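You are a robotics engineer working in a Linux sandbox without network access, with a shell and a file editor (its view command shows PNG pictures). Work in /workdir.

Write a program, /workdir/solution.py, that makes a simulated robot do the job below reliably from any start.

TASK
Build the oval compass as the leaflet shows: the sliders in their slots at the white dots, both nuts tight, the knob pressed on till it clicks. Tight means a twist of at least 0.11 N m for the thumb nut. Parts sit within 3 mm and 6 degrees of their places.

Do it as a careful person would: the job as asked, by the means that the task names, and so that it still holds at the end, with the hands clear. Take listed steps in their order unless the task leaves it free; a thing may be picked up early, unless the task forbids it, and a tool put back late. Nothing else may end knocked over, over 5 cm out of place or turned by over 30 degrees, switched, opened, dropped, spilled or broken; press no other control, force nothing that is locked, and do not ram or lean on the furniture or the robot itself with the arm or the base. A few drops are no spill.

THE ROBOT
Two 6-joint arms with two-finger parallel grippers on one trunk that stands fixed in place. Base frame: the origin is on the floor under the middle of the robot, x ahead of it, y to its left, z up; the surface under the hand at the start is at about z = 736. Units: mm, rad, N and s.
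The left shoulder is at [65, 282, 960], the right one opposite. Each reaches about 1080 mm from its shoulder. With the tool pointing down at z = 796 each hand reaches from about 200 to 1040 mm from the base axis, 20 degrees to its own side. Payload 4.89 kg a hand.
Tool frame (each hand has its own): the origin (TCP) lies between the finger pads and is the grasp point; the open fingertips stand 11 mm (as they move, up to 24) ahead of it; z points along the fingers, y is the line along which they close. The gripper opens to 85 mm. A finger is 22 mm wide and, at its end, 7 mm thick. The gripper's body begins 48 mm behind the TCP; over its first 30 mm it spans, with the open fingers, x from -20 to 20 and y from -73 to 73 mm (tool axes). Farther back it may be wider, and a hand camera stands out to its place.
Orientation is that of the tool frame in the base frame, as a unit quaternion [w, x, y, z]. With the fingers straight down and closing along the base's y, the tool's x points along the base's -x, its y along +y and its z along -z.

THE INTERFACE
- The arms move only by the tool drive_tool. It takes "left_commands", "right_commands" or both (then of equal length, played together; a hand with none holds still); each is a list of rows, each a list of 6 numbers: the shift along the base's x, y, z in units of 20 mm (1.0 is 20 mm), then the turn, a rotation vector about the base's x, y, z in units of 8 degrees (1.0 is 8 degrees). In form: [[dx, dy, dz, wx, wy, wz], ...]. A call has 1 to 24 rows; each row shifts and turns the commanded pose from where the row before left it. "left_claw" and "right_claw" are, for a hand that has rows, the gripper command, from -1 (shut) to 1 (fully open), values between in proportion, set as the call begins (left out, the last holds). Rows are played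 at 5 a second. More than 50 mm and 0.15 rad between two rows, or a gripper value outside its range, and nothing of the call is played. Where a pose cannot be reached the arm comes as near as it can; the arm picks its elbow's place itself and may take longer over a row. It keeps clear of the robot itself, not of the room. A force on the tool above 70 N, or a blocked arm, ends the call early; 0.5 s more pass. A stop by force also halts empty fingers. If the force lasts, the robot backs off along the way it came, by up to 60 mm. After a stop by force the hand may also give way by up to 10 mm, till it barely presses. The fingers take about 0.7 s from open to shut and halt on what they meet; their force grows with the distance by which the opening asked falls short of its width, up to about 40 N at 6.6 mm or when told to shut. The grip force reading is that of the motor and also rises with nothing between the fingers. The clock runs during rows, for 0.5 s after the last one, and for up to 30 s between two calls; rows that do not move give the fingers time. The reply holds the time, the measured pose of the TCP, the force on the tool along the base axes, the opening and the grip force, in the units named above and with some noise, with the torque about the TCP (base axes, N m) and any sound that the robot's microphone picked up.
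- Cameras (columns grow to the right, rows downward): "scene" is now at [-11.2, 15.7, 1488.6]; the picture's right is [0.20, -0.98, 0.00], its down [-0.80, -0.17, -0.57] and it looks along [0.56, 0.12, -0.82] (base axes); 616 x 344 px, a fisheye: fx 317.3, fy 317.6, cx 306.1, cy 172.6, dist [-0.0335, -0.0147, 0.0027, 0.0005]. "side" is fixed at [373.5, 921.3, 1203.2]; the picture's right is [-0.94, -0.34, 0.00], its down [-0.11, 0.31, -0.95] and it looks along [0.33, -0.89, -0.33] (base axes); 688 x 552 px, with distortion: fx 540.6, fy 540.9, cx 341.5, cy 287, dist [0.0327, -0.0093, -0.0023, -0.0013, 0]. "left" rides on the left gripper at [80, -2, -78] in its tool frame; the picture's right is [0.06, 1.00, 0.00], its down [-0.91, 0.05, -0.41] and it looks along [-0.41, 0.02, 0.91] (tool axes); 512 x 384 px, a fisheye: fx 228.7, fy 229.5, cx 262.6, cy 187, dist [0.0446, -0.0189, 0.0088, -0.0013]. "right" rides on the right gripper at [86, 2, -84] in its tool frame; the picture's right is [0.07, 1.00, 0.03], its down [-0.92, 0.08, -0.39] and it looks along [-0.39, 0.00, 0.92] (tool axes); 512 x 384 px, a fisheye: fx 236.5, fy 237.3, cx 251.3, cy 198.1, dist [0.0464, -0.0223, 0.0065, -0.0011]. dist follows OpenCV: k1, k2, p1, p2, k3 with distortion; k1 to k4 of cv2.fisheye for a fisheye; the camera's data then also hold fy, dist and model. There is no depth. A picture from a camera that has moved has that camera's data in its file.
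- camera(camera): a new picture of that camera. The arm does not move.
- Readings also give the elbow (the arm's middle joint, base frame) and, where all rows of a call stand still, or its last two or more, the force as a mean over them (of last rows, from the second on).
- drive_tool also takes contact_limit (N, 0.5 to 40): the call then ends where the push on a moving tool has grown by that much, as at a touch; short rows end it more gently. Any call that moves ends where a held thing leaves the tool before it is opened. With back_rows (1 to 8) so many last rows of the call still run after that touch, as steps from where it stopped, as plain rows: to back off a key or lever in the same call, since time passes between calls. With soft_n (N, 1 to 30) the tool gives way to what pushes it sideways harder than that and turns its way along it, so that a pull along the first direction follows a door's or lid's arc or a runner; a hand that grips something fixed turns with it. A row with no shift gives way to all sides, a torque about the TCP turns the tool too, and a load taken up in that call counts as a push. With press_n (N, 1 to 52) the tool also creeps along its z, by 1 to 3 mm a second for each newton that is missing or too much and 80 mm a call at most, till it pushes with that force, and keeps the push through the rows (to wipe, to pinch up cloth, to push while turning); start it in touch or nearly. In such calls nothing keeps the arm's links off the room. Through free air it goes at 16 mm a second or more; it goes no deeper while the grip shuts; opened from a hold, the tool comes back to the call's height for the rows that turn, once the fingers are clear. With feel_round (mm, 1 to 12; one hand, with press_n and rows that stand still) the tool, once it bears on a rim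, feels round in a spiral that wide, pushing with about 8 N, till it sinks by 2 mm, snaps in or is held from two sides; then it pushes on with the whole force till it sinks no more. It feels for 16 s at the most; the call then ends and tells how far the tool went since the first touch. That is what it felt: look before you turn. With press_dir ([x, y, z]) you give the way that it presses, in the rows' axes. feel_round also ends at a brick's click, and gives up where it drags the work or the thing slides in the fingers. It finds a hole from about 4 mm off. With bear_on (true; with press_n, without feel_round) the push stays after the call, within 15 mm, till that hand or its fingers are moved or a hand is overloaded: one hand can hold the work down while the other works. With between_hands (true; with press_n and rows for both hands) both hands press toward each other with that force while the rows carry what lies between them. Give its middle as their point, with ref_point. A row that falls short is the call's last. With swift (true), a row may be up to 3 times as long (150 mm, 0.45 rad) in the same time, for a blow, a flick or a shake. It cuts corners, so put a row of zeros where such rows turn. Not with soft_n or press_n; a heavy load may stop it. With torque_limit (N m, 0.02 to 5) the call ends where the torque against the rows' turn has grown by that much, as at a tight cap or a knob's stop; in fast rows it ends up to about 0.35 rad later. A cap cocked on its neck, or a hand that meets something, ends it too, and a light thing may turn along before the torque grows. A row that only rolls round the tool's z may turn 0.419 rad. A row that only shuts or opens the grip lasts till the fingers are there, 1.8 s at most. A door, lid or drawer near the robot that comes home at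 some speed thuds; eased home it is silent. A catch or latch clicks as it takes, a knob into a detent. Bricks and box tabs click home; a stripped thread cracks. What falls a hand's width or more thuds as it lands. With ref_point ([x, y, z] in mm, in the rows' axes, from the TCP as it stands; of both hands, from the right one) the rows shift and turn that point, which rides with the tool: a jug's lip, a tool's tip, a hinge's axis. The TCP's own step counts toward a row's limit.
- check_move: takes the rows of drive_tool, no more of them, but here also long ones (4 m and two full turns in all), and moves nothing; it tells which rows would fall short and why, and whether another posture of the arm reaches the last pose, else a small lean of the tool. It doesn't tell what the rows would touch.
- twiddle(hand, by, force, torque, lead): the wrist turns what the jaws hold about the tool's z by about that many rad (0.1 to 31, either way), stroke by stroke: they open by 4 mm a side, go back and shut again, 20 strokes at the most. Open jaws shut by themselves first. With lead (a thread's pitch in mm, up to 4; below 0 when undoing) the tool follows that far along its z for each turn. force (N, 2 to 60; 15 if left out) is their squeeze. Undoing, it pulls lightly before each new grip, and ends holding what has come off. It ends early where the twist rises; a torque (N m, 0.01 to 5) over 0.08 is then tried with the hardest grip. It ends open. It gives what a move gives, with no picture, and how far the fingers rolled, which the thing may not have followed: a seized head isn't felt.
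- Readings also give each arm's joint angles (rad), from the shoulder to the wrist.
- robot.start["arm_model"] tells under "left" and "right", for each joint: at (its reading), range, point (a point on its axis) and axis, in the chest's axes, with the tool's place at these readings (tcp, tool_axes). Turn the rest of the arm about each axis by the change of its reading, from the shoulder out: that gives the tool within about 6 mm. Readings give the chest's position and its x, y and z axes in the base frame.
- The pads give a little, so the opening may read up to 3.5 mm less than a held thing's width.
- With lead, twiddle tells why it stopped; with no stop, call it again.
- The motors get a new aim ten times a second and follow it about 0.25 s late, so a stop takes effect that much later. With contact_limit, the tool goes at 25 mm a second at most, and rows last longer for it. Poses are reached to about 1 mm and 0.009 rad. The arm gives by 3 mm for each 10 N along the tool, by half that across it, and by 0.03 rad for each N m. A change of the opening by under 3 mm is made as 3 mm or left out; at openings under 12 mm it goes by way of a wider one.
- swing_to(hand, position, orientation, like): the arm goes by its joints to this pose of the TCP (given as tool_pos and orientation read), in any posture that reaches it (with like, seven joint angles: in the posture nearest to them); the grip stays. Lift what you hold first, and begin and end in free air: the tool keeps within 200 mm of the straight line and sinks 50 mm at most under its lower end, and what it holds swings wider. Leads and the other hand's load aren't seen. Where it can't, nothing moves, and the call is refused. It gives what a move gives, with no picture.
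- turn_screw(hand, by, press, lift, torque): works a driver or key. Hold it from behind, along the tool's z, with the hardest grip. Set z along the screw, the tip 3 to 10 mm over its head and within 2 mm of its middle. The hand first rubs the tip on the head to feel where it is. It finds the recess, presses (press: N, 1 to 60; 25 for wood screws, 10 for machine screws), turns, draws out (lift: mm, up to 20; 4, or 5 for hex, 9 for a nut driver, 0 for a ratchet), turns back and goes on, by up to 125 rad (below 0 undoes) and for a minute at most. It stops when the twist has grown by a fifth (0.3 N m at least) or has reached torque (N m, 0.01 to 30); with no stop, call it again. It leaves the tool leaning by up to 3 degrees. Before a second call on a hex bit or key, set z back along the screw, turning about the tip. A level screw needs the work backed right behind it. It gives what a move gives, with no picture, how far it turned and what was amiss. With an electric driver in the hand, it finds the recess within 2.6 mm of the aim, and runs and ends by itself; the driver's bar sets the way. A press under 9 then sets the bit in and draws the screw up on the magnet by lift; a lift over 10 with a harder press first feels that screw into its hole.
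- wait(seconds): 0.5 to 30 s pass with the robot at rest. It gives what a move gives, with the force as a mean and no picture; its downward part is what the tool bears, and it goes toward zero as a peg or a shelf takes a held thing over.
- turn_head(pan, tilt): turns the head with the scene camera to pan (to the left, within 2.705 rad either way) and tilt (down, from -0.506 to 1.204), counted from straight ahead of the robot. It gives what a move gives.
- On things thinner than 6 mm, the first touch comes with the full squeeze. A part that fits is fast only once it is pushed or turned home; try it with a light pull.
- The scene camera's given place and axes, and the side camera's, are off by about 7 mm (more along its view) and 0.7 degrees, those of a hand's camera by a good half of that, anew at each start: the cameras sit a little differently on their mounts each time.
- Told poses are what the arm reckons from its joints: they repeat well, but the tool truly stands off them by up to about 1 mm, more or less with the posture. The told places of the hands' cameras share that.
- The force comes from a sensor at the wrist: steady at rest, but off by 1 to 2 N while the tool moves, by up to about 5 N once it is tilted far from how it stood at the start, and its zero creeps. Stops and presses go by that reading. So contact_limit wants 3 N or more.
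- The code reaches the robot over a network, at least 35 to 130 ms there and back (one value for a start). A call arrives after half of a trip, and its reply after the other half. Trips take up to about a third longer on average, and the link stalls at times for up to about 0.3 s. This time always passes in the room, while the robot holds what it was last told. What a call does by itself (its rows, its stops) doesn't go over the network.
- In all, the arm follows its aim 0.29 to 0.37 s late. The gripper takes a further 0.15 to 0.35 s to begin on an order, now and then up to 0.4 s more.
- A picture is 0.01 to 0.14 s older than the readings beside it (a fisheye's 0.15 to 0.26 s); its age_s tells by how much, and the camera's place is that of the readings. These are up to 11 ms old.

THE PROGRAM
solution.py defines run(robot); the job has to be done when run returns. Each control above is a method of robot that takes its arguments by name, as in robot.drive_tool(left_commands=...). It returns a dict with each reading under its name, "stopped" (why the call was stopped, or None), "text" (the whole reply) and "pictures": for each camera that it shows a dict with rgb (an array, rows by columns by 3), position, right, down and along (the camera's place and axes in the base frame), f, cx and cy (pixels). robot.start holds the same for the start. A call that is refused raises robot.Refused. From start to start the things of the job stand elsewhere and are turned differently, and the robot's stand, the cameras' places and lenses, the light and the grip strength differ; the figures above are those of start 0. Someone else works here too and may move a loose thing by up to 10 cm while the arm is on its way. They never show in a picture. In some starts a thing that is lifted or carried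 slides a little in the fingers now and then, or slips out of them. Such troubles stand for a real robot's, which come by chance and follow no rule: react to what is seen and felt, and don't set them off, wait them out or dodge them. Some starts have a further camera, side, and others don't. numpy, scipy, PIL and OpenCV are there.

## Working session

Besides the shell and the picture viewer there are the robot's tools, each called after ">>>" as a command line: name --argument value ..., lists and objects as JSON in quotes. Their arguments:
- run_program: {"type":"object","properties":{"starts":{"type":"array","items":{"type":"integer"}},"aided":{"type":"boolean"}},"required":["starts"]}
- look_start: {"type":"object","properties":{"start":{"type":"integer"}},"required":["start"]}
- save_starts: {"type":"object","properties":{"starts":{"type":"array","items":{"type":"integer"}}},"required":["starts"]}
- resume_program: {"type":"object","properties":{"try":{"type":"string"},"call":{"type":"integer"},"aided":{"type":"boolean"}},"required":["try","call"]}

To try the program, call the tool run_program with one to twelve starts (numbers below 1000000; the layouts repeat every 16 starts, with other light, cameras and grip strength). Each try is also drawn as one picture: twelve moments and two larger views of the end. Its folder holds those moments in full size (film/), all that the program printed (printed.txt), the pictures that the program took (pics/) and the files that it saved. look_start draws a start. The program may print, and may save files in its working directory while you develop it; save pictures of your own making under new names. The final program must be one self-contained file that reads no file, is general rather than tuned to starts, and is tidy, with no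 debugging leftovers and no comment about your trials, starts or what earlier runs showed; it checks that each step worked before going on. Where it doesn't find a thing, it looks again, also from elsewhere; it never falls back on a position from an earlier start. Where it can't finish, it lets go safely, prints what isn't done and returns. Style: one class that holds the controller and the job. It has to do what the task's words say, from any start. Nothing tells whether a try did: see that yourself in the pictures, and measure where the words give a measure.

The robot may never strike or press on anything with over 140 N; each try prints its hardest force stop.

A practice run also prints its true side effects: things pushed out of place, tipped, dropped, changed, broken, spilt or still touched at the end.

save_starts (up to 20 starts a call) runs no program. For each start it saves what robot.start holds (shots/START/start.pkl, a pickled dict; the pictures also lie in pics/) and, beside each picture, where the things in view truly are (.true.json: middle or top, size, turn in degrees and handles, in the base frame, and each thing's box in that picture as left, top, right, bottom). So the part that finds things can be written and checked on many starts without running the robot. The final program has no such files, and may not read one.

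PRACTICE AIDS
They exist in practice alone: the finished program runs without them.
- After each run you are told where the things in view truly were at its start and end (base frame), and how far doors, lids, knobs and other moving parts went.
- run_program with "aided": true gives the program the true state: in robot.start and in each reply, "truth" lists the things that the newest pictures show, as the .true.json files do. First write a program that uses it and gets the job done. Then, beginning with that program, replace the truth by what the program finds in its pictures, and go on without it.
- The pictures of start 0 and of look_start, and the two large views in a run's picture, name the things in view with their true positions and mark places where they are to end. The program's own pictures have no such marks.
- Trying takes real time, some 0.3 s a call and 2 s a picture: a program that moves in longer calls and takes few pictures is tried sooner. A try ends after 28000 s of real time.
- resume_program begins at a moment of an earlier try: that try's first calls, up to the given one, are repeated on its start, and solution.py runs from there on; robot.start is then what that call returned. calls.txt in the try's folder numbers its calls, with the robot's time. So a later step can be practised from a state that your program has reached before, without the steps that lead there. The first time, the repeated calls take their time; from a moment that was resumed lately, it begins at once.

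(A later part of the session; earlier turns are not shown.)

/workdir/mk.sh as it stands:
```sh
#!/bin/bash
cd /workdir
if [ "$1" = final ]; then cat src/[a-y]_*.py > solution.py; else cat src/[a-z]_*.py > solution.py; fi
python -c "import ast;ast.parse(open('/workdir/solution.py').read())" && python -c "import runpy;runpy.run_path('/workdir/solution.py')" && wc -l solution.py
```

View /workdir/tmp/x.png

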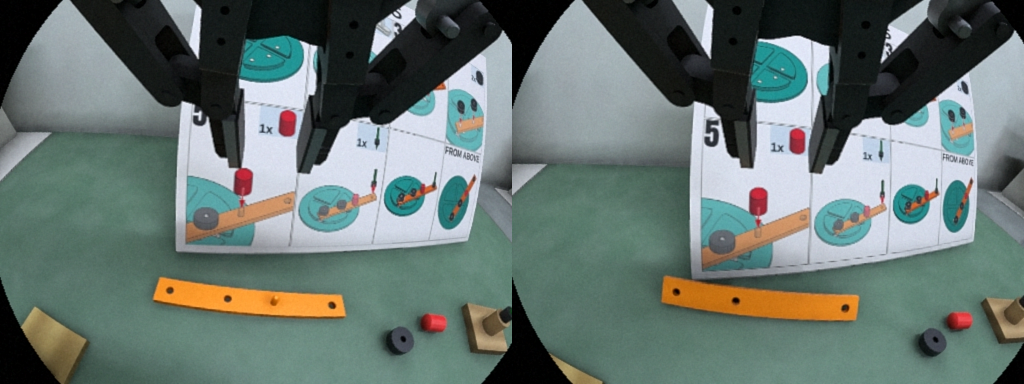

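```bash
cd /workdir && ./mk.sh && awk 'length>104' src/[a-d]*.py; python tmp/unused.py
```

```text
1995 solution.py
        tools = np.array([self.pusher(place - 30 * ahead - 7.5 * Z, ahead, lean) for lean in PUSH_LEANS])
unused method __init__
unused globals {'run'}
attempt undefined {'trouble'}
```

>>> run_program --starts '[371,372,381,382,383,384,385,386,387,388,389,390]'

```text
start 371: the program ran to its end; ended at 1010 s after 447 calls; force stops 0; side effects: none; picture: runs/061_start371/film.png
truly, at the start (base frame, mm): slotted disc middle [802.0, 49.0, 755.0], turned -11.0 degrees; stud slider middle [557.0, -118.0, 761.0], turned 166.0 degrees; stud slider middle [733.0, -264.0, 761.0], turned 156.0 degrees; drawing arm middle [802.0, 256.0, 755.0], turned -27.0 degrees; collared pencil middle [916.0, -240.0, 798.0], turned -104.0 degrees; thumb nut middle [834.0, -201.0, 754.0], turned 91.0 degrees; thumb nut middle [710.0, -307.0, 754.0], turned -65.0 degrees; guide knob middle [576.0, -285.0, 756.0], turned -22.0 degrees; set case middle [677.0, -559.0, 752.0], turned -105.0 degrees; arm rest middle [841.0, 175.0, 757.0], turned -107.0 degrees; pencil holder middle [916.0, -240.0, 765.0], turned -104.0 degrees; stem cap middle [723.0, 363.0, 774.0], turned -74.0 degrees; set case middle [678.0, -662.0, 752.0], turned -92.0 degrees; stem cap middle [714.0, 397.0, 774.0], turned -74.0 degrees; stem cap middle [766.0, 375.0, 774.0], turned -74.0 degrees
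truly, at the end (base frame, mm): slotted disc middle [709.0, 0.0, 755.0], turned -12.0 degrees; stud slider middle [702.0, -37.0, 769.0], turned 79.0 degrees; stud slider middle [738.0, -5.0, 769.0], turned 168.0 degrees; drawing arm middle [754.0, 10.0, 771.0], turned 42.0 degrees; collared pencil middle [807.0, 56.0, 784.0], turned -92.0 degrees; thumb nut middle [702.0, -37.0, 776.0], turned -33.0 degrees; thumb nut middle [738.0, -5.0, 776.0], turned 175.0 degrees; guide knob middle [767.0, 21.0, 780.0], turned 172.0 degrees; set case middle [677.0, -559.0, 752.0], turned -105.0 degrees; set case middle [678.0, -662.0, 752.0], turned -92.0 degrees; stem cap middle [714.0, 397.0, 774.0], turned -74.0 degrees; stem cap middle [723.0, 363.0, 774.0], turned -74.0 degrees; peg block middle [735.0, 403.0, 759.0], turned -74.0 degrees; stem cap middle [756.0, 409.0, 774.0], turned -74.0 degrees; stem cap middle [766.0, 375.0, 774.0], turned -74.0 degrees; display stand middle [832.0, 606.0, 807.0], turned -92.0 degrees
first slider: the slider does not sit in the fingers as it was taken
arm: the arm left the fingers
knob: the knob is not in its place
The compass is built.
views 88 real 1011 cpu 38

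start 372: the program ran to its end; ended at 990 s after 459 calls; force stops 1, the hardest at 70 N; side effects: none; picture: runs/061_start372/film.png
truly, at the start (base frame, mm): slotted disc middle [929.0, 183.0, 746.0], turned -69.0 degrees; stud slider middle [893.0, 20.0, 752.0], turned 40.0 degrees; stud slider middle [849.0, -106.0, 752.0], turned 139.0 degrees; drawing arm middle [738.0, 336.0, 753.0], turned -74.0 degrees; collared pencil middle [1024.0, -67.0, 787.0], turned -5.0 degrees; thumb nut middle [797.0, 109.0, 745.0], turned -39.0 degrees; thumb nut middle [827.0, 16.0, 745.0], turned -56.0 degrees; guide knob middle [886.0, -51.0, 747.0], turned 83.0 degrees; arm rest middle [793.0, 417.0, 747.0], turned -62.0 degrees; set case middle [807.0, -383.0, 743.0], turned -90.0 degrees
truly, at the end (base frame, mm): slotted disc middle [677.0, 98.0, 746.0], turned -66.0 degrees; stud slider middle [642.0, 83.0, 759.0], turned 25.0 degrees; stud slider middle [688.0, 73.0, 759.0], turned -67.0 degrees; drawing arm middle [709.0, 68.0, 761.0], turned -12.0 degrees; collared pencil middle [775.0, 54.0, 774.0], turned 17.0 degrees; thumb nut middle [642.0, 83.0, 766.0], turned -125.0 degrees; thumb nut middle [688.0, 73.0, 766.0], turned -128.0 degrees; guide knob middle [725.0, 65.0, 770.0], turned 53.0 degrees; stem cap middle [768.0, 631.0, 765.0], turned -31.0 degrees; stem cap middle [799.0, 613.0, 765.0], turned -31.0 degrees; stem cap middle [791.0, 669.0, 765.0], turned -31.0 degrees; set case middle [808.0, -470.0, 743.0], turned -90.0 degrees; arm rest middle [793.0, 417.0, 747.0], turned -62.0 degrees
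arm: the jaws did not close on the arm
arm: the arm left the fingers
The compass is built.
views 90 real 964 cpu 41

start 381: the program ran to its end; ended at 872 s after 404 calls; force stops 0; side effects: none; picture: runs/061_start381/film.png
truly, at the start (base frame, mm): slotted disc middle [761.0, 190.0, 753.0], turned -39.0 degrees; stud slider middle [601.0, 20.0, 760.0], turned -4.0 degrees; stud slider middle [761.0, -81.0, 760.0], turned -89.0 degrees; drawing arm middle [847.0, 231.0, 765.0], turned -2.0 degrees; collared pencil middle [881.0, -13.0, 800.0], turned -83.0 degrees; thumb nut middle [953.0, 150.0, 752.0], turned -89.0 degrees; thumb nut middle [800.0, -133.0, 752.0], turned -13.0 degrees; guide knob middle [782.0, 33.0, 754.0], turned -4.0 degrees; stem cap middle [716.0, 512.0, 772.0], turned -61.0 degrees; set case middle [811.0, -345.0, 750.0], turned -91.0 degrees; stem cap middle [699.0, 544.0, 772.0], turned -61.0 degrees; stem cap middle [755.0, 534.0, 772.0], turned -61.0 degrees; set case middle [792.0, -454.0, 750.0], turned -82.0 degrees; stem cap middle [737.0, 565.0, 772.0], turned -61.0 degrees; peg block middle [718.0, 555.0, 757.0], turned -61.0 degrees; stem cap middle [720.0, 597.0, 772.0], turned -61.0 degrees
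truly, at the end (base frame, mm): slotted disc middle [654.0, 122.0, 753.0], turned -71.0 degrees; stud slider middle [615.0, 108.0, 768.0], turned 20.0 degrees; stud slider middle [665.0, 93.0, 768.0], turned -72.0 degrees; drawing arm middle [687.0, 86.0, 770.0], turned -18.0 degrees; collared pencil middle [758.0, 63.0, 784.0], turned -79.0 degrees; thumb nut middle [615.0, 108.0, 776.0], turned -5.0 degrees; thumb nut middle [665.0, 93.0, 776.0], turned 111.0 degrees; guide knob middle [704.0, 80.0, 780.0], turned -30.0 degrees; stem cap middle [699.0, 544.0, 772.0], turned -61.0 degrees; stem cap middle [716.0, 512.0, 772.0], turned -61.0 degrees; stem cap middle [720.0, 597.0, 772.0], turned -61.0 degrees; peg block middle [718.0, 555.0, 757.0], turned -61.0 degrees; stem cap middle [737.0, 565.0, 772.0], turned -61.0 degrees; stem cap middle [755.0, 534.0, 772.0], turned -61.0 degrees; set case middle [792.0, -454.0, 750.0], turned -82.0 degrees
disc: the arm left the fingers
second slider: the jaws did not close on the slider
The compass is built.
views 79 real 876 cpu 38

start 382: the program ran to its end; ended at 858 s after 380 calls; force stops 0; side effects: none; picture: runs/061_start382/film.png
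truly, at the start (base frame, mm): slotted disc middle [583.0, 25.0, 754.0], turned -14.0 degrees; stud slider middle [664.0, -72.0, 760.0], turned 120.0 degrees; stud slider middle [718.0, -104.0, 760.0], turned 63.0 degrees; drawing arm middle [877.0, -11.0, 754.0], turned -1.0 degrees; collared pencil middle [915.0, -150.0, 798.0], turned -62.0 degrees; thumb nut middle [789.0, -125.0, 753.0], turned 100.0 degrees; thumb nut middle [633.0, -127.0, 753.0], turned 60.0 degrees; guide knob middle [735.0, 24.0, 758.0], turned -68.0 degrees; set case middle [654.0, -465.0, 751.0], turned -100.0 degrees; arm rest middle [803.0, 227.0, 755.0], turned -108.0 degrees; stem cap middle [713.0, 425.0, 773.0], turned -125.0 degrees; stem cap middle [677.0, 450.0, 773.0], turned -125.0 degrees; stem cap middle [733.0, 454.0, 773.0], turned -125.0 degrees; stem cap middle [697.0, 480.0, 773.0], turned -125.0 degrees; peg block middle [715.0, 467.0, 758.0], turned -125.0 degrees; set case middle [649.0, -576.0, 751.0], turned -85.0 degrees
truly, at the end (base frame, mm): slotted disc middle [584.0, 26.0, 754.0], turned -15.0 degrees; stud slider middle [573.0, -13.0, 768.0], turned -105.0 degrees; stud slider middle [613.0, 18.0, 768.0], turned -15.0 degrees; drawing arm middle [630.0, 32.0, 770.0], turned 38.0 degrees; collared pencil middle [687.0, 76.0, 784.0], turned -36.0 degrees; thumb nut middle [613.0, 18.0, 775.0], turned -127.0 degrees; thumb nut middle [573.0, -13.0, 775.0], turned -163.0 degrees; guide knob middle [644.0, 43.0, 780.0], turned -60.0 degrees; set case middle [649.0, -576.0, 751.0], turned -85.0 degrees; stem cap middle [677.0, 450.0, 773.0], turned -125.0 degrees; set case middle [654.0, -465.0, 751.0], turned -100.0 degrees; stem cap middle [697.0,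 480.0, 773.0], turned -125.0 degrees; stem cap middle [718.0, 509.0, 773.0], turned -125.0 degrees; stem cap middle [713.0, 425.0, 773.0], turned -125.0 degrees; peg block middle [715.0, 467.0, 758.0], turned -125.0 degrees; stem cap middle [733.0, 454.0, 773.0], turned -125.0 degrees
second slider: the slider left the fingers
The compass is built.
views 74 real 844 cpu 32

start 383: the program ran to its end; ended at 931 s after 418 calls; force stops 0; side effects: none; picture: runs/061_start383/film.png
truly, at the start (base frame, mm): slotted disc middle [785.0, -11.0, 746.0], turned -29.0 degrees; stud slider middle [643.0, -165.0, 751.0], turned 97.0 degrees; stud slider middle [670.0, -97.0, 751.0], turned 126.0 degrees; drawing arm middle [679.0, 205.0, 758.0], turned 116.0 degrees; collared pencil middle [909.0, -201.0, 788.0], turned -79.0 degrees; thumb nut middle [653.0, -43.0, 745.0], turned -26.0 degrees; thumb nut middle [626.0, 51.0, 745.0], turned -140.0 degrees; guide knob middle [738.0, -197.0, 746.0], turned -44.0 degrees; arm rest middle [704.0, 222.0, 747.0], turned -123.0 degrees; set case middle [652.0, -520.0, 743.0], turned -91.0 degrees; stem cap middle [655.0, 396.0, 765.0], turned -87.0 degrees; stem cap middle [611.0, 394.0, 765.0], turned -87.0 degrees; stem cap middle [653.0, 432.0, 765.0], turned -87.0 degrees; stem cap middle [609.0, 430.0, 765.0], turned -87.0 degrees; peg block middle [631.0, 431.0, 750.0], turned -87.0 degrees; set case middle [670.0, -606.0, 743.0], turned -91.0 degrees
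truly, at the end (base frame, mm): slotted disc middle [730.0, 26.0, 746.0], turned -59.0 degrees; stud slider middle [745.0, 2.0, 759.0], turned 119.0 degrees; stud slider middle [698.0, 7.0, 759.0], turned 30.0 degrees; drawing arm middle [766.0, 0.0, 761.0], turned -6.0 degrees; collared pencil middle [833.0, -7.0, 774.0], turned -45.0 degrees; thumb nut middle [698.0, 7.0, 766.0], turned -109.0 degrees; thumb nut middle [745.0, 2.0, 766.0], turned 156.0 degrees; guide knob middle [782.0, -1.0, 770.0], turned 169.0 degrees; stem cap middle [607.0, 466.0, 765.0], turned -87.0 degrees; stem cap middle [609.0, 430.0, 765.0], turned -87.0 degrees; stem cap middle [651.0, 468.0, 765.0], turned -87.0 degrees; stem cap middle [611.0, 394.0, 765.0], turned -87.0 degrees; set case middle [652.0, -520.0, 743.0], turned -91.0 degrees; stem cap middle [653.0, 432.0, 765.0], turned -87.0 degrees; peg block middle [631.0, 431.0, 750.0], turned -87.0 degrees; stem cap middle [655.0, 396.0, 765.0], turned -87.0 degrees
first slider: the slider left the fingers
The compass is built.
views 78 real 925 cpu 34

start 384: the program ran to its end; ended at 929 s after 423 calls; force stops 0; side effects: none; picture: runs/061_start384/film.png
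truly, at the start (base frame, mm): slotted disc middle [915.0, 199.0, 744.0], turned -2.0 degrees; stud slider middle [778.0, 159.0, 751.0], turned -134.0 degrees; stud slider middle [506.0, 56.0, 751.0], turned 107.0 degrees; drawing arm middle [604.0, 100.0, 745.0], turned -100.0 degrees; collared pencil middle [904.0, 25.0, 792.0], turned -118.0 degrees; thumb nut middle [817.0, -25.0, 743.0], turned 115.0 degrees; thumb nut middle [631.0, -87.0, 743.0], turned -121.0 degrees; guide knob middle [686.0, 127.0, 745.0], turned -164.0 degrees; stem cap middle [719.0, 476.0, 762.0], turned -87.0 degrees; arm rest middle [786.0, 323.0, 744.0], turned -80.0 degrees; stem cap middle [763.0, 478.0, 762.0], turned -87.0 degrees; stem cap middle [717.0, 512.0, 762.0], turned -87.0 degrees; stem cap middle [761.0, 514.0, 762.0], turned -87.0 degrees; set case middle [726.0, -381.0, 740.0], turned -89.0 degrees; stem cap middle [715.0, 548.0, 762.0], turned -87.0 degrees; peg block middle [739.0, 513.0, 747.0], turned -87.0 degrees
truly, at the end (base frame, mm): slotted disc middle [703.0, 48.0, 744.0], turned 60.0 degrees; stud slider middle [739.0, 27.0, 759.0], turned 149.0 degrees; stud slider middle [720.0, 76.0, 759.0], turned 57.0 degrees; drawing arm middle [710.0, 99.0, 762.0], turned 112.0 degrees; collared pencil middle [680.0, 171.0, 776.0], turned -108.0 degrees; thumb nut middle [739.0, 27.0, 768.0], turned -121.0 degrees; thumb nut middle [720.0, 76.0, 767.0], turned 12.0 degrees; guide knob middle [703.0, 116.0, 772.0], turned 176.0 degrees; stem cap middle [715.0, 548.0, 762.0], turned -87.0 degrees; stem cap middle [717.0, 512.0, 762.0], turned -87.0 degrees; stem cap middle [719.0, 476.0, 762.0], turned -87.0 degrees; set case middle [717.0, -488.0, 740.0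], turned -89.0 degrees; peg block middle [739.0, 513.0, 747.0], turned -87.0 degrees; stem cap middle [759.0, 550.0, 762.0], turned -87.0 degrees; stem cap middle [761.0, 514.0, 762.0], turned -87.0 degrees; stem cap middle [763.0, 478.0, 762.0], turned -87.0 degrees
The compass is built.
views 76 real 930 cpu 34

start 385: the program ran to its end; ended at 991 s after 456 calls; force stops 0; side effects: none; picture: runs/061_start385/film.png
truly, at the start (base frame, mm): slotted disc middle [811.0, 299.0, 745.0], turned 167.0 degrees; stud slider middle [670.0, 244.0, 751.0], turned 150.0 degrees; stud slider middle [674.0, -80.0, 751.0], turned 0.0 degrees; drawing arm middle [611.0, 103.0, 745.0], turned -84.0 degrees; collared pencil middle [931.0, 15.0, 791.0], turned -58.0 degrees; thumb nut middle [730.0, 70.0, 744.0], turned -17.0 degrees; thumb nut middle [898.0, 117.0, 744.0], turned 171.0 degrees; guide knob middle [787.0, 79.0, 746.0], turned -45.0 degrees; stem cap middle [622.0, 541.0, 763.0], turned -84.0 degrees; arm rest middle [683.0, 425.0, 745.0], turned -53.0 degrees; stem cap middle [618.0, 576.0, 763.0], turned -84.0 degrees; stem cap middle [666.0, 545.0, 763.0], turned -84.0 degrees; stem cap middle [662.0, 581.0, 763.0], turned -84.0 degrees; stem cap middle [615.0, 612.0, 763.0], turned -84.0 degrees; peg block middle [640.0, 579.0, 748.0], turned -84.0 degrees; stem cap middle [658.0, 617.0, 763.0], turned -84.0 degrees
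truly, at the end (base frame, mm): slotted disc middle [633.0, 100.0, 745.0], turned 179.0 degrees; stud slider middle [634.0, 140.0, 759.0], turned -92.0 degrees; stud slider middle [602.0, 100.0, 759.0], turned -1.0 degrees; drawing arm middle [587.0, 81.0, 762.0], turned -128.0 degrees; collared pencil middle [541.0, 21.0, 776.0], turned -82.0 degrees; thumb nut middle [602.0, 100.0, 767.0], turned 166.0 degrees; thumb nut middle [634.0, 140.0, 767.0], turned -9.0 degrees; guide knob middle [576.0, 67.0, 772.0], turned 102.0 degrees; stem cap middle [622.0, 541.0, 763.0], turned -84.0 degrees; stem cap middle [618.0, 576.0, 763.0], turned -84.0 degrees; stem cap middle [615.0, 612.0, 763.0], turned -84.0 degrees; stem cap middle [666.0, 545.0, 763.0], turned -84.0 degrees; stem cap middle [662.0, 581.0, 763.0], turned -84.0 degrees; peg block middle [640.0, 579.0, 748.0], turned -84.0 degrees; stem cap middle [658.0, 617.0, 763.0], turned -84.0 degrees; arm rest middle [683.0, 425.0, 745.0], turned -53.0 degrees
The compass is built.
views 82 real 959 cpu 37

start 386: the program ran to its end; ended at 941 s after 436 calls; force stops 0; side effects: none; picture: runs/061_start386/film.png
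truly, at the start (base frame, mm): slotted disc middle [912.0, 114.0, 755.0], turned -94.0 degrees; stud slider middle [769.0, -45.0, 761.0], turned 61.0 degrees; stud slider middle [711.0, -157.0, 761.0], turned 137.0 degrees; drawing arm middle [662.0, 82.0, 755.0], turned -150.0 degrees; collared pencil middle [1048.0, -105.0, 802.0], turned -90.0 degrees; thumb nut middle [807.0, -86.0, 754.0], turned 167.0 degrees; thumb nut middle [902.0, -179.0, 754.0], turned -63.0 degrees; guide knob middle [788.0, 30.0, 756.0], turned 55.0 degrees; set case middle [726.0, -456.0, 751.0], turned -100.0 degrees; stem cap middle [790.0, 419.0, 773.0], turned -56.0 degrees; stem cap middle [770.0, 449.0, 773.0], turned -56.0 degrees; stem cap middle [750.0, 479.0, 773.0], turned -56.0 degrees; arm rest middle [849.0, 299.0, 756.0], turned -83.0 degrees; set case middle [740.0, -563.0, 751.0], turned -93.0 degrees; peg block middle [788.0, 461.0, 758.0], turned -56.0 degrees; stem cap middle [827.0, 444.0, 773.0], turned -56.0 degrees
truly, at the end (base frame, mm): slotted disc middle [655.0, 78.0, 755.0], turned -96.0 degrees; stud slider middle [613.0, 82.0, 770.0], turned -6.0 degrees; stud slider middle [652.0, 47.0, 770.0], turned -96.0 degrees; drawing arm middle [670.0, 30.0, 772.0], turned -42.0 degrees; collared pencil middle [726.0, -22.0, 787.0], turned -104.0 degrees; thumb nut middle [613.0, 82.0, 778.0], turned 138.0 degrees; thumb nut middle [652.0, 47.0, 778.0], turned -97.0 degrees; guide knob middle [683.0, 17.0, 782.0], turned 107.0 degrees; stem cap middle [750.0, 479.0, 773.0], turned -56.0 degrees; set case middle [726.0, -456.0, 751.0], turned -100.0 degrees; set case middle [740.0, -563.0, 751.0], turned -93.0 degrees; stem cap middle [770.0, 449.0, 773.0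], turned -56.0 degrees; stem cap middle [787.0, 503.0, 773.0], turned -56.0 degrees; stem cap middle [790.0, 419.0, 773.0], turned -56.0 degrees; peg block middle [788.0, 461.0, 758.0], turned -56.0 degrees; stem cap middle [807.0, 473.0, 773.0], turned -56.0 degrees
first slider: the jaws did not close on the slider
The compass is built.
views 76 real 934 cpu 34

start 387: the program ran to its end; ended at 949 s after 428 calls; force stops 0; side effects: none; picture: runs/061_start387/film.png
truly, at the start (base frame, mm): slotted disc middle [802.0, 49.0, 755.0], turned -11.0 degrees; stud slider middle [557.0, -118.0, 761.0], turned 166.0 degrees; stud slider middle [733.0, -264.0, 761.0], turned 156.0 degrees; drawing arm middle [802.0, 256.0, 755.0], turned -27.0 degrees; collared pencil middle [916.0, -240.0, 798.0], turned -104.0 degrees; thumb nut middle [834.0, -201.0, 754.0], turned 91.0 degrees; thumb nut middle [710.0, -307.0, 754.0], turned -65.0 degrees; guide knob middle [576.0, -285.0, 756.0], turned -22.0 degrees; set case middle [677.0, -559.0, 752.0], turned -105.0 degrees; set case middle [678.0, -662.0, 752.0], turned -92.0 degrees; pencil holder middle [916.0, -240.0, 765.0], turned -104.0 degrees; case lid middle [879.0, -576.0, 755.0], turned -94.0 degrees; stem cap middle [723.0, 363.0, 774.0], turned -74.0 degrees; stem cap middle [714.0, 397.0, 774.0], turned -74.0 degrees; arm rest middle [841.0, 175.0, 757.0], turned -107.0 degrees; stem cap middle [766.0, 375.0, 774.0], turned -74.0 degrees
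truly, at the end (base frame, mm): slotted disc middle [710.0, -2.0, 755.0], turned -3.0 degrees; stud slider middle [708.0, -40.0, 769.0], turned 87.0 degrees; stud slider middle [739.0, -3.0, 769.0], turned 177.0 degrees; drawing arm middle [753.0, 15.0, 771.0], turned 50.0 degrees; collared pencil middle [798.0, 69.0, 784.0], turned -92.0 degrees; thumb nut middle [708.0, -40.0, 776.0], turned -24.0 degrees; thumb nut middle [739.0, -3.0, 776.0], turned -151.0 degrees; guide knob middle [763.0, 28.0, 780.0], turned -155.0 degrees; set case middle [677.0, -559.0, 752.0], turned -105.0 degrees; stem cap middle [704.0, 432.0, 774.0], turned -74.0 degrees; set case middle [678.0, -662.0, 752.0], turned -92.0 degrees; stem cap middle [714.0, 397.0, 774.0], turned -74.0 degrees; stem cap middle [746.0, 444.0, 774.0], turned -74.0 degrees; stem cap middle [723.0, 363.0, 774.0], turned -74.0 degrees; peg block middle [735.0, 403.0, 759.0], turned -74.0 degrees; stem cap middle [756.0, 409.0, 774.0], turned -74.0 degrees
first slider: the jaws did not close on the slider
second slider: the slider left the fingers
The compass is built.
views 79 real 932 cpu 33

start 388: the program ran to its end; ended at 999 s after 453 calls; force stops 0; side effects: none; picture: runs/061_start388/film.png
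truly, at the start (base frame, mm): slotted disc middle [929.0, 183.0, 746.0], turned -69.0 degrees; stud slider middle [893.0, 20.0, 752.0], turned 40.0 degrees; stud slider middle [849.0, -106.0, 752.0], turned 139.0 degrees; drawing arm middle [738.0, 336.0, 753.0], turned -74.0 degrees; collared pencil middle [1024.0, -67.0, 787.0], turned -5.0 degrees; thumb nut middle [797.0, 109.0, 745.0], turned -39.0 degrees; thumb nut middle [827.0, 16.0, 745.0], turned -56.0 degrees; guide knob middle [886.0, -51.0, 747.0], turned 83.0 degrees; set case middle [807.0, -383.0, 743.0], turned -90.0 degrees; arm rest middle [793.0, 417.0, 747.0], turned -62.0 degrees; set case middle [808.0, -470.0, 743.0], turned -90.0 degrees
truly, at the end (base frame, mm): slotted disc middle [697.0, 120.0, 746.0], turned -50.0 degrees; stud slider middle [668.0, 96.0, 759.0], turned 40.0 degrees; stud slider middle [715.0, 98.0, 759.0], turned 128.0 degrees; drawing arm middle [735.0, 99.0, 761.0], turned 2.0 degrees; collared pencil middle [803.0, 102.0, 774.0], turned 10.0 degrees; thumb nut middle [668.0, 96.0, 766.0], turned -117.0 degrees; thumb nut middle [715.0, 98.0, 766.0], turned -136.0 degrees; guide knob middle [752.0, 100.0, 770.0], turned 65.0 degrees; set case middle [808.0, -470.0, 743.0], turned -90.0 degrees; arm rest middle [793.0, 417.0, 747.0], turned -62.0 degrees
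The compass is built.
views 82 real 942 cpu 35

start 389: the program ran to its end; ended at 1094 s after 474 calls; force stops 0; side effects: none; picture: runs/061_start389/film.png
truly, at the start (base frame, mm): slotted disc middle [708.0, 170.0, 747.0], turned 75.0 degrees; stud slider middle [675.0, -106.0, 754.0], turned 128.0 degrees; stud slider middle [536.0, -68.0, 754.0], turned -170.0 degrees; drawing arm middle [892.0, 179.0, 748.0], turned -90.0 degrees; collared pencil middle [844.0, -90.0, 791.0], turned -107.0 degrees; thumb nut middle [852.0, 47.0, 746.0], turned 0.0 degrees; thumb nut middle [708.0, -32.0, 746.0], turned -162.0 degrees; guide knob middle [865.0, -1.0, 748.0], turned 77.0 degrees; set case middle [698.0, -433.0, 745.0], turned -70.0 degrees; case lid middle [907.0, -406.0, 747.0], turned -76.0 degrees; pencil holder middle [844.0, -90.0, 757.0], turned -107.0 degrees; set case middle [729.0, -533.0, 745.0], turned -84.0 degrees; stem cap middle [626.0, 458.0, 767.0], turned -40.0 degrees; stem cap middle [598.0, 481.0, 767.0], turned -40.0 degrees; stem cap middle [571.0, 505.0, 767.0], turned -40.0 degrees; arm rest middle [744.0, 351.0, 748.0], turned -101.0 degrees
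truly, at the end (base frame, mm): slotted disc middle [654.0, 114.0, 747.0], turned 88.0 degrees; stud slider middle [694.0, 112.0, 761.0], turned 178.0 degrees; stud slider middle [655.0, 143.0, 761.0], turned -93.0 degrees; drawing arm middle [637.0, 157.0, 764.0], turned 141.0 degrees; collared pencil middle [582.0, 202.0, 777.0], turned -85.0 degrees; thumb nut middle [694.0, 112.0, 769.0], turned 4.0 degrees; thumb nut middle [655.0, 143.0, 769.0], turned 162.0 degrees; guide knob middle [624.0, 168.0, 773.0], turned 39.0 degrees; stem cap middle [571.0, 505.0, 767.0], turned -40.0 degrees; stem cap middle [599.0, 538.0, 767.0], turned -40.0 degrees; stem cap middle [598.0, 481.0, 767.0], turned -40.0 degrees; stem cap middle [627.0, 515.0, 767.0], turned -40.0 degrees; stem cap middle [626.0, 458.0, 767.0], turned -40.0 degrees; peg block middle [612.0, 498.0, 752.0], turned -40.0 degrees; stem cap middle [654.0, 492.0, 767.0], turned -40.0 degrees; set case middle [698.0, -433.0, 745.0], turned -70.0 degrees
arm: the arm does not go into its place
The compass is built.
views 86 real 1078 cpu 38

start 390: the program ran to its end; ended at 971 s after 426 calls; force stops 0; side effects: none; picture: runs/061_start390/film.png
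truly, at the start (base frame, mm): slotted disc middle [811.0, 50.0, 755.0], turned -11.0 degrees; stud slider middle [571.0, -112.0, 761.0], turned 165.0 degrees; stud slider middle [629.0, -62.0, 761.0], turned -48.0 degrees; drawing arm middle [856.0, 54.0, 772.0], turned 7.0 degrees; collared pencil middle [866.0, -135.0, 803.0], turned -109.0 degrees; thumb nut middle [688.0, -79.0, 754.0], turned 180.0 degrees; thumb nut middle [711.0, -137.0, 754.0], turned 169.0 degrees; guide knob middle [700.0, 4.0, 756.0], turned -11.0 degrees; set case middle [680.0, -486.0, 751.0], turned -89.0 degrees; case lid middle [881.0, -476.0, 754.0], turned -106.0 degrees; pencil holder middle [866.0, -135.0, 765.0], turned -109.0 degrees; set case middle [682.0, -573.0, 751.0], turned -89.0 degrees; arm rest middle [777.0, 290.0, 755.0], turned -109.0 degrees; stem cap middle [598.0, 446.0, 773.0], turned -97.0 degrees; stem cap middle [642.0, 441.0, 773.0], turned -97.0 degrees
truly, at the end (base frame, mm): slotted disc middle [629.0, 51.0, 755.0], turned -12.0 degrees; stud slider middle [661.0, 45.0, 770.0], turned 168.0 degrees; stud slider middle [621.0, 10.0, 770.0], turned 78.0 degrees; drawing arm middle [680.0, 62.0, 773.0], turned 41.0 degrees; collared pencil middle [737.0, 113.0, 787.0], turned -93.0 degrees; thumb nut middle [661.0, 45.0, 778.0], turned 71.0 degrees; thumb nut middle [621.0, 10.0, 778.0], turned 74.0 degrees; guide knob middle [694.0, 74.0, 783.0], turned 62.0 degrees; stem cap middle [607.0, 518.0, 773.0], turned -97.0 degrees; stem cap middle [603.0, 482.0, 773.0], turned -97.0 degrees; stem cap middle [598.0, 446.0, 773.0], turned -97.0 degrees; stem cap middle [651.0, 512.0, 773.0], turned -97.0 degrees; stem cap middle [646.0, 476.0, 773.0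], turned -97.0 degrees; peg block middle [624.0, 479.0, 758.0], turned -97.0 degrees; stem cap middle [642.0, 441.0, 773.0], turned -97.0 degrees; set case middle [682.0, -573.0, 751.0], turned -89.0 degrees
disc: the knob left the fingers
arm: the arm left the fingers
The compass is built.
views 84 real 953 cpu 41
```

```bash
cd /workdir && ls runs/061_start371 | grep -v pkl; cat > tmp/chk.py <<'EOF'
import sys,numpy as np
# line: start  disc(x y z yaw) s1(x y z) s2(x y z) arm(x y z yaw) pencil(x y z) nut1 z nut2 z knob(x y z)
for l in sys.stdin:
    v=np.array(l.split(),float)
    if not len(v): continue
    d=v[1]+1j*v[2]; r=np.exp(1j*np.radians(v[4])); c=lambda i:(v[i]+1j*v[i+1]-d)/r
    s=sorted([c(5),c(8)],key=abs); u=(3+4j)/5
    k=abs(c(15)-s[1])/145
    at=lambda t:k*(-40j+t*u)
    print(int(v[0]),f"k {k:.2f} sl {abs(s[1]-at(0)):.1f} {abs(s[0]-at(50)):.1f} arm {abs(c(11)-at(72.5)):.1f} {(v[14]-v[4]-53.1+180)%360-180:.1f}deg pen {abs(c(15)-at(145)):.1f} knob {abs(c(20)-at(90)):.1f} | z/k",np.round((v[[7,10,13,17,18,19,22]]-v[3])/k,1))
EOF
python tmp/chk.py <<'EOF'
371 709 0 755 -12 702 -37 769 738 -5 769 754 10 771 42 807 56 784 776 776 767 21 780
372 677 98 746 -66 642 83 759 688 73 759 709 68 761 -12 775 54 774 766 766 725 65 770
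381 654 122 753 -71 615 108 768 665 93 768 687 86 770 -18 758 63 784 776 776 704 80 780
382 584 26 754 -15 573 -13 768 613 18 768 630 32 770 38 687 76 784 775 775 644 43 780
383 730 26 746 -59 745 2 759 698 7 759 766 0 761 -6 833 -7 774 766 766 782 -1 770
384 703 48 744 60 739 27 759 720 76 759 710 99 762 112 680 171 776 768 767 703 116 772
385 633 100 745 179 634 140 759 602 100 759 587 81 762 -128 541 21 776 767 767 576 67 772
386 655 78 755 -96 613 82 770 652 47 770 670 30 772 -42 726 -22 787 778 778 683 17 782
387 710 -2 755 -3 708 -40 769 739 -3 769 753 15 771 50 798 69 784 776 776 763 28 780
388 697 120 746 -50 668 96 759 715 98 759 735 99 761 2 803 102 774 766 766 752 100 770
389 654 114 747 88 694 112 761 655 143 761 637 157 764 141 582 202 777 769 769 624 168 773
390 629 51 755 -12 661 45 770 621 10 770 680 62 773 41 737 113 787 778 778 694 74 783
EOF
L=$(grep "knob is not in" runs/061_start371/log.txt | head -1 | awk '{print $1}'); tmp/lg 061_start371 $((L-22)) $((L+12)) 'align|see_disc|probe|snap|sight' 170 | head -50
```

```text
calls.txt
film
film.png
log.txt
pics
printed.txt
solution.py
371 k 0.97 sl 1.3 1.2 arm 1.7 0.9deg pen 1.6 knob 1.7 | z/k [14.5 14.5 16.5 30.  21.7 21.7 25.8]
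372 k 0.94 sl 0.7 0.9 arm 0.4 0.9deg pen 1.6 knob 1.1 | z/k [13.8 13.8 16.  29.8 21.3 21.3 25.6]
381 k 1.03 sl 0.5 1.0 arm 0.9 -0.1deg pen 0.6 knob 0.5 | z/k [14.5 14.5 16.4 30.  22.2 22.2 26.1]
382 k 1.00 sl 0.8 0.3 arm 0.6 -0.1deg pen 0.9 knob 0.3 | z/k [14.  14.  16.  30.1 21.1 21.1 26.1]
383 k 0.94 sl 0.3 0.5 arm 0.6 -0.1deg pen 0.2 knob 0.9 | z/k [13.9 13.9 16.  29.9 21.4 21.4 25.6]
384 k 1.07 sl 1.3 0.9 arm 1.0 -1.1deg pen 1.7 knob 1.0 | z/k [14.  14.  16.8 29.8 22.4 21.4 26.1]
385 k 1.04 sl 1.7 0.6 arm 1.1 -0.1deg pen 1.4 knob 0.7 | z/k [13.4 13.4 16.3 29.8 21.1 21.1 25.9]
386 k 1.06 sl 0.4 0.7 arm 0.9 0.9deg pen 0.6 knob 0.6 | z/k [14.2 14.2 16.1 30.2 21.7 21.7 25.5]
387 k 0.97 sl 0.9 0.6 arm 1.7 -0.1deg pen 1.6 knob 2.0 | z/k [14.4 14.4 16.4 29.7 21.5 21.5 25.6]
388 k 0.93 sl 0.4 0.6 arm 1.2 -1.1deg pen 1.5 knob 0.6 | z/k [13.9 13.9 16.1 30.  21.5 21.5 25.8]
389 k 0.99 sl 0.7 0.7 arm 1.0 -0.1deg pen 0.8 knob 0.6 | z/k [14.1 14.1 17.2 30.3 22.2 22.2 26.2]
390 k 1.07 sl 1.2 0.9 arm 2.4 -0.1deg pen 1.8 knob 2.1 | z/k [14.  14.  16.8 29.9 21.5 21.5 26.2]
355 789 drive 6 c4 <[762.3 20. 73.4] h-152.3 t179.8> F [0.5, -0.4, -0.3] M 0.02 gap 16.7 
359 797 drive 15 c4 <[762.9 19.9 63.1] h-152.3 t179.7> F [-0.3, -0.8, 0.5] M 0.02 gap 16.7 TOUCH
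360 799 drive 4 None {'press_n': 8} <[763.2 20.1 62.9] h-152.3 t179.9> F [-1.0, -1.3, 8.7] M 0.0 gap 16.7 
362 817 drive 4 None {'press_n': 8, 'feel_round': 4} <[762.7 19.8 62.7] h-151.4 t179.8> F [0.3, -1.8, 7.7] M -0.01 gap 16.7 
363 818 insert (<[762.7 20. 59.1] h-152.1 t179.9>, 10.60) -> False 
365 823 fit ((v71), disc, <[709.2 0.3 0.] h-12.1 t0.0>, (5, 5, 0, 0, 0, 0)) -> (<[709.2 0.6 -0.] h-12.1 t0.0>, 1.00) 
365 823 see_arm (v71) -> True arm <[753.2 7.9 15.8] h40.6 t0.3>(0.30, 0.53) disc h-11.9
365 823 fit ((v71), knob, <[808.8 -34.1 45.7] h-46.9 t0.4>, (1, 1, 8, 0, 1.50, 0.50)) -> (<[808.9 -34.2 45.2] h-46.9 t0.3>, 0.73) 
365 823 fit ((v71), knob, <[808.8 -34.1 45.7] h-46.9 t0.4>, (1, 1, 8, 0, 1.50, 0.50)) -> (<[808.8 -34.2 45.4] h-46.9 t0.3>, 0.62) 
365 823 fit ((v71), knob, <[808.8 -34.1 36.7] h-46.9 t0.4>, (1, 1, 8, 0, 1.50, 0.50)) -> (<[808.6 -33.2 28.7] h-46.9 t0.9>, 0.54) 
365 823 see_held (v71) -> None knob <[808.9 -34.2 45.2] h-46.9 t0.3>
367 830 drive 6 c4 <[764.8 19.2 74.1] h-154.3 t179.8> F [0.1, -0.3, -0.5] M 0.01 gap 16.7 
370 837 drive 15 c4 <[765.5 19. 62.8] h-154.6 t179.7> F [-0.3, 0.7, 0.6] M 0.01 gap 16.7 TOUCH
370 837 insert (<[765.4 18.8 59.4] h-154.3 t179.8>, 10.60) -> True 
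374 844 fit ((v72), disc, <[709.2 0.4 0.] h-11.9 t0.0>, (5, 5, 0, 0, 0, 0)) -> (<[709.2 0.6 -0.] h-11.9 t0.0>, 1.00) 
374 844 see_arm (v72) -> True arm <[753.4 8. 15.8] h40.6 t0.3>(0.34, 0.71) disc h-11.5
374 844 fit ((v72), knob, <[766.2 19. 21.5] h40.6 t0.0>, (2, 2, 1, 2, 2, 0)) -> (<[762.7 18.6 21.1] h40.6 t0.5>, 0.37) 
376 847 fit ((v73), disc, <[709. 0.3 0.] h-11.5 t0.0>, (5, 5, 0, 0, 0, 0)) -> (<[709.1 0.5 -0.] h-11.5 t0.0>, 1.00) 
376 847 see_arm (v73) -> True arm <[753.3 8. 15.7] h40.6 t0.5>(0.19, 0.47) disc h-11.7
376 847 fit ((v73), knob, <[766.2 19. 21.3] h40.6 t0.0>, (2, 2, 1, 2, 2, 0)) -> (<[766. 21.1 21.3] h40.6 t1.8>, 0.43) 
376 847 confirm (knob, <[17.5 0. 6.] h0.0 t0.0>) RAISED the knob is not in its place
376 847 fit_knob () RAISED the knob is not in its place
378 851 recover () -> None 
382 858 fit ((v74, v75), knob, <[749.1 7.9 8.7] h42.1 t90.0>, (6, 6, 0.10, 0, 0, 12)) -> (<[749.4 8.9 8.7] h-100.0 t90.0>, 0.30) 
382 858 fit ((v74, v75), knob, <[757.1 14.8 23.1] h42.1 t180.0>, (6, 6, 0.10, 0, 0, 12)) -> (<[757.6 14.3 23.1] h43.0 t180.0>, 0.38) 
382 858 fit ((v74, v75), knob, <[757.1 14.9 -0.] h-137.9 t0.0>, (6, 6, 0.10, 0, 0, 12)) -> (<[757.6 14.3 -0.] h-139.4 t0.0>, 0.33) 
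382 858 fit ((v74, v75), knob, <[766.2 23.4 8.7] h-137.9 t90.0>, (6, 6, 0.10, 0, 0, 12)) -> (<[766.5 20.4 8.7] h13.5 t90.0>, 0.29) 
382 858 fit ((v74, v75), knob, <[748.1 6.8 31.8] h42.1 t90.0>, (6, 6, 6, 15, 15, 12)) -> (<[747.5 4.4 24.2] h46.9 t78.1>, 0.35) 
382 858 fit ((v74, v75), knob, <[756.7 14.5 43.3] h42.1 t180.0>, (6, 6, 6, 15, 15, 12)) -> (<[756.5 14.7 40.6] h43.1 t177.3>, 0.85) 
382 858 fit ((v74, v75), knob, <[756.7 14.5 20.2] h-137.9 t0.0>, (6, 6, 6, 15, 15, 12)) -> (<[756.6 15.8 20.4] h-135.7 t3.2>, 0.88) 
382 858 fit ((v74, v75), knob, <[765.2 22.3 31.8] h-137.9 t90.0>, (6, 6, 6, 15, 15, 12)) -> (<[760.4 18.5 21.7] h-135.0 t62.0>, 0.41) 
382 858 measure (knob, (v74, v75), (sight(0.95 [758. 12. 27.]), sight(0.74 [758. 16. 9.]))) -> True knob <[756.6 15.8 20.4] h-135.7 t3.2>
382 858 choose_grip (knob, <[766.2 19. 21.3] h40.6 t0.0>, 6) -> (right, grip(lean 0 cost 1.9 direct False at [0. 0. 7.8])) 
384 864 drive 11 c4 <[756.4 14.4 52.2] h-135.5 t176.8> F [0.4, -0.2, 0.6] M 0.01 gap 30.0 
385 866 drive 2 0 {} <[756.4 14.4 52.2] h-135.5 t176.8> F [0.5, -0.1, 0.9] M 0.01 gap 17.3 
385 866 grasp (knob, grip(lean 0 cost 1.9 direct False at [-0.3 0. 7.9])) -> None 
386 867 free_spot () -> <[680. 150. 0.] h-150.0 t0.0> 
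388 874 drive 11 c4 <[680.5 150.7 31.6] h-150.1 t179.7> F [0.7, -0.1, -0.3] M 0.01 gap 17.3 TOUCH
```

```bash
cd /workdir && L=$(grep "did not close on the arm" runs/061_start372/log.txt | head -1 | awk '{print $1}'); tmp/lg 061_start372 $((L-5)) $((L+14)) 'fit |align|see_disc|probe|sight' 190 | head -30; echo; L=$(grep "does not go into" runs/061_start389/log.txt | head -1 | awk '{print $1}'); tmp/lg 061_start389 $((L-36)) $((L+14)) 'fit |align|see_disc|probe|sight' 190 | head -50
```

```text
173 365 snap v49 left <[796.4 447.9 119.4] h-169.2 t166.0>
175 367 snap v50 left <[797.1 359.1 148.7] h-164.0 t180.0>
175 367 measure (arm, (v49, v50), (sight(0.77 [735. 336. 8.]), sight(0.84 [735. 341. 8.]))) -> True arm <[737.5 336.5 6.6] h-74.0 t5.2>
175 367 choose_grip (arm, <[708.8 67.6 15.4] h-17.0 t0.0>, 6) -> (left, grip(lean 0 cost 6.6 direct False at [18.6 0. 1.1])) 
177 376 drive 10 c4 <[743.7 316.8 30.1] h105.9 t174.8> F [0.2, -0.4, 0.8] M 0.06 gap 32.7 
178 378 drive 2 0 {} <[743.7 316.8 30.1] h105.9 t174.8> F [0.1, -0.3, 0.8] M 0.05 gap 0.0 
178 378 grasp (arm, grip(lean 0 cost 6.6 direct False at [18.6 0. 1.1])) RAISED the jaws did not close on the arm
178 378 fit_arm () RAISED the jaws did not close on the arm
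180 381 recover () -> None 
182 385 snap v51 left <[780.1 437.6 126.] h-164.2 t166.2>
184 388 snap v52 left <[743.9 288.5 103.8] h-159.5 t179.4>
184 388 measure (arm, (v51, v52), (sight(0.85 [681. 261. 8.]), sight(0.90 [682. 264. 8.]))) -> True arm <[684.8 263.6 0.] h-69.9 t0.0>
184 388 choose_grip (arm, None, 6) -> (left, grip(lean 0 cost 3.4 direct False at [-23.3 0. 1.4])) 
184 388 set_aside (arm) -> None 
186 393 snap v53 left <[715.9 88.9 92.8] h173.7 t179.7>
186 393 see_slider (v53, slider, <[0. -40. 8.] h-90.0 t0.0>) -> True slider <[644.7 86.7 7.4] h-159.7 t0.0>(0.53, 0.41) disc h-69.5
186 393 fit_slider (0) -> None 
188 396 snap v54 left <[729.8 41.9 93.] h133.0 t179.6>
188 396 see_slider (v54, slider, <[30. 0. 8.] h0.0 t0.0>) -> True slider <[688.8 72.9 7.4] h-69.9 t0.0>(0.53, 0.45) disc h-69.5
188 396 fit_slider (1) -> None 
190 400 snap v55 left <[718.9 368. 118.8] h-159.9 t165.3>
192 403 snap v56 left <[746.2 290.7 104.3] h-159.8 t179.7>
192 403 measure (arm, (v55, v56), (sight(0.90 [683. 263. 8.]), sight(0.90 [683. 263. 8.]))) -> True arm <[684.7 263.3 0.] h-69.9 t0.0>
192 403 choose_grip (arm, <[709. 66.7 15.4] h-17.1 t0.0>, 6) -> (left, grip(lean 0 cost 1.5 direct True at [-9.3 0. 1.4])) 

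149 327 drive 10 c4 <[892.8 109.4 25.5] h89.5 t179.7> F [-0.1, 0.1, 0.1] M 0.01 gap 33.7 
150 328 drive 2 0 {} <[892.8 109.5 25.7] h89.5 t179.7> F [0.1, -0.2, 0.2] M 0.01 gap 21.5 
150 328 grasp (arm, grip(lean 0 cost 8.3 direct True at [-69.1 0. 1.7])) -> None 
154 339 snap v47 left <[716.7 86.5 78.1] h129.6 t179.7>
154 339 see_held (v47) -> None arm <[672.3 139.3 53.1] h130.1 t0.1>
156 344 drive 6 c4 <[692.7 114.8 65.] h129.1 t179.7> F [-0.3, 0.0, -0.1] M 0.02 gap 21.5 
160 351 drive 21 c4 <[692.7 114.8 61.4] h129.1 t179.6> F [-0.1, 0.4, 0.0] M 0.0 gap 21.5 TOUCH
161 353 drive 4 None {'press_n': 8} <[693.2 114.6 57.9] h129.2 t179.9> F [-0.2, -0.1, 5.5] M 0.02 gap 21.5 
163 358 drive 4 None {'press_n': 8, 'feel_round': 4} <[692.7 115.1 44.7] h129.3 t176.1> F [-0.5, -0.5, 2.0] M 0.0 gap 21.5 it sank and bears again, or is held from 
164 359 insert (<[692.6 115.5 41.1] h129.1 t179.8>, 19.59) -> False 
166 362 snap v48 left <[716.2 86. 78.3] h129.3 t179.7>
166 362 see_held (v48) -> None arm <[672.6 139.1 72.4] h129.5 t14.6>
168 367 drive 6 c4 <[690.1 119.4 62.9] h129.4 t165.0> F [-0.7, 0.1, 0.0] M 0.03 gap 21.5 
171 372 drive 21 c4 <[690. 118.8 59.3] h129.3 t165.1> F [-0.6, 0.3, 1.2] M 0.02 gap 21.5 TOUCH
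172 374 drive 4 None {'press_n': 8} <[690.4 118.5 59.1] h129.3 t164.9> F [-1.5, 0.9, 7.8] M 0.01 gap 21.5 
174 386 drive 4 None {'press_n': 8, 'feel_round': 4} <[691.8 117.7 43.9] h130.1 t172.0> F [-0.4, 0.1, 0.8] M 0.01 gap 21.5 it sank and bears again, or is held from 
175 386 insert (<[690. 119.1 39.2] h129.5 t165.1>, 19.59) -> False 
177 390 snap v49 left <[704.4 100. 92.1] h129.7 t164.9>
177 390 see_held (v49) -> None arm <[661.5 152.7 84.3] h129.4 t10.3>
179 394 drive 5 c4 <[689.6 117.9 59.6] h129.6 t154.8> F [-1.0, -0.1, -0.8] M 0.07 gap 21.5 
180 396 drive 21 c4 <[689.7 117.8 57.5] h129.6 t154.8> F [-0.5, 0.0, 0.7] M 0.05 gap 21.5 TOUCH
181 398 drive 4 None {'press_n': 8} <[690.8 117.2 57.4] h129.6 t154.7> F [-1.4, 0.6, 6.3] M 0.03 gap 21.5 
183 416 drive 4 None {'press_n': 8, 'feel_round': 4} <[697.9 110. 57.1] h129.0 t154.4> F [-0.7, 1.7, 4.4] M 0.04 gap 21.5 
184 417 insert (<[689.3 118.2 35.9] h129.9 t154.6>, 19.59) -> False 
184 417 fit_arm () RAISED the arm does not go into its place
184 417 free_spot () -> <[530. 25. 0.] h150.0 t0.0> 
186 423 drive 10 c4 <[586.3 -8.4 26.4] h150.2 t155.0> F [-0.6, -0.3, -0.1] M 0.04 gap 21.5 TOUCH
188 426 put_down () -> None 
188 426 recover () -> None 
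190 431 snap v50 left <[487.3 126.2 116.1] h-119.8 t165.4>
192 434 snap v51 left <[559.2 80.9 101.8] h-119.7 t179.7>
192 434 measure (arm, (v50, v51), (sight(0.89 [531. 19. 8.]), sight(0.91 [531. 20. 8.]))) -> True arm <[533.5 21.5 0.] h-29.9 t0.0>
192 434 choose_grip (arm, None, 6) -> (left, grip(lean 0 cost 0.8 direct False at [-9.8 0. 1.3])) 
192 434 set_aside (arm) -> None 
194 440 snap v52 left <[736.8 91.2 89.5] h149.7 t179.6>
194 440 see_slider (v52, slider, <[0. -40. 8.] h-90.0 t0.0>) -> True slider <[699.2 111.9 7.8] h-14.3 t0.0>(5.87, 0.07) disc h75.8
196 447 drive 11 c4 <[699.3 111.5 43.5] h75.7 t179.8> F [-0.1, 0.6, 0.0] M 0.0 gap 15.9 
197 449 drive 2 0 {} <[699.3 111.5 43.5] h75.7 t179.8> F [0.0, 0.4, 0.0] M 0.0 gap 5.5 
197 449 grasp (slider, ns) -> None 
198 451 drive 4 c4 <[694. 113.8 43.5] h75.7 t179.6> F [-0.6, 0.5, -0.4] M 0.0 gap 5.5 
```

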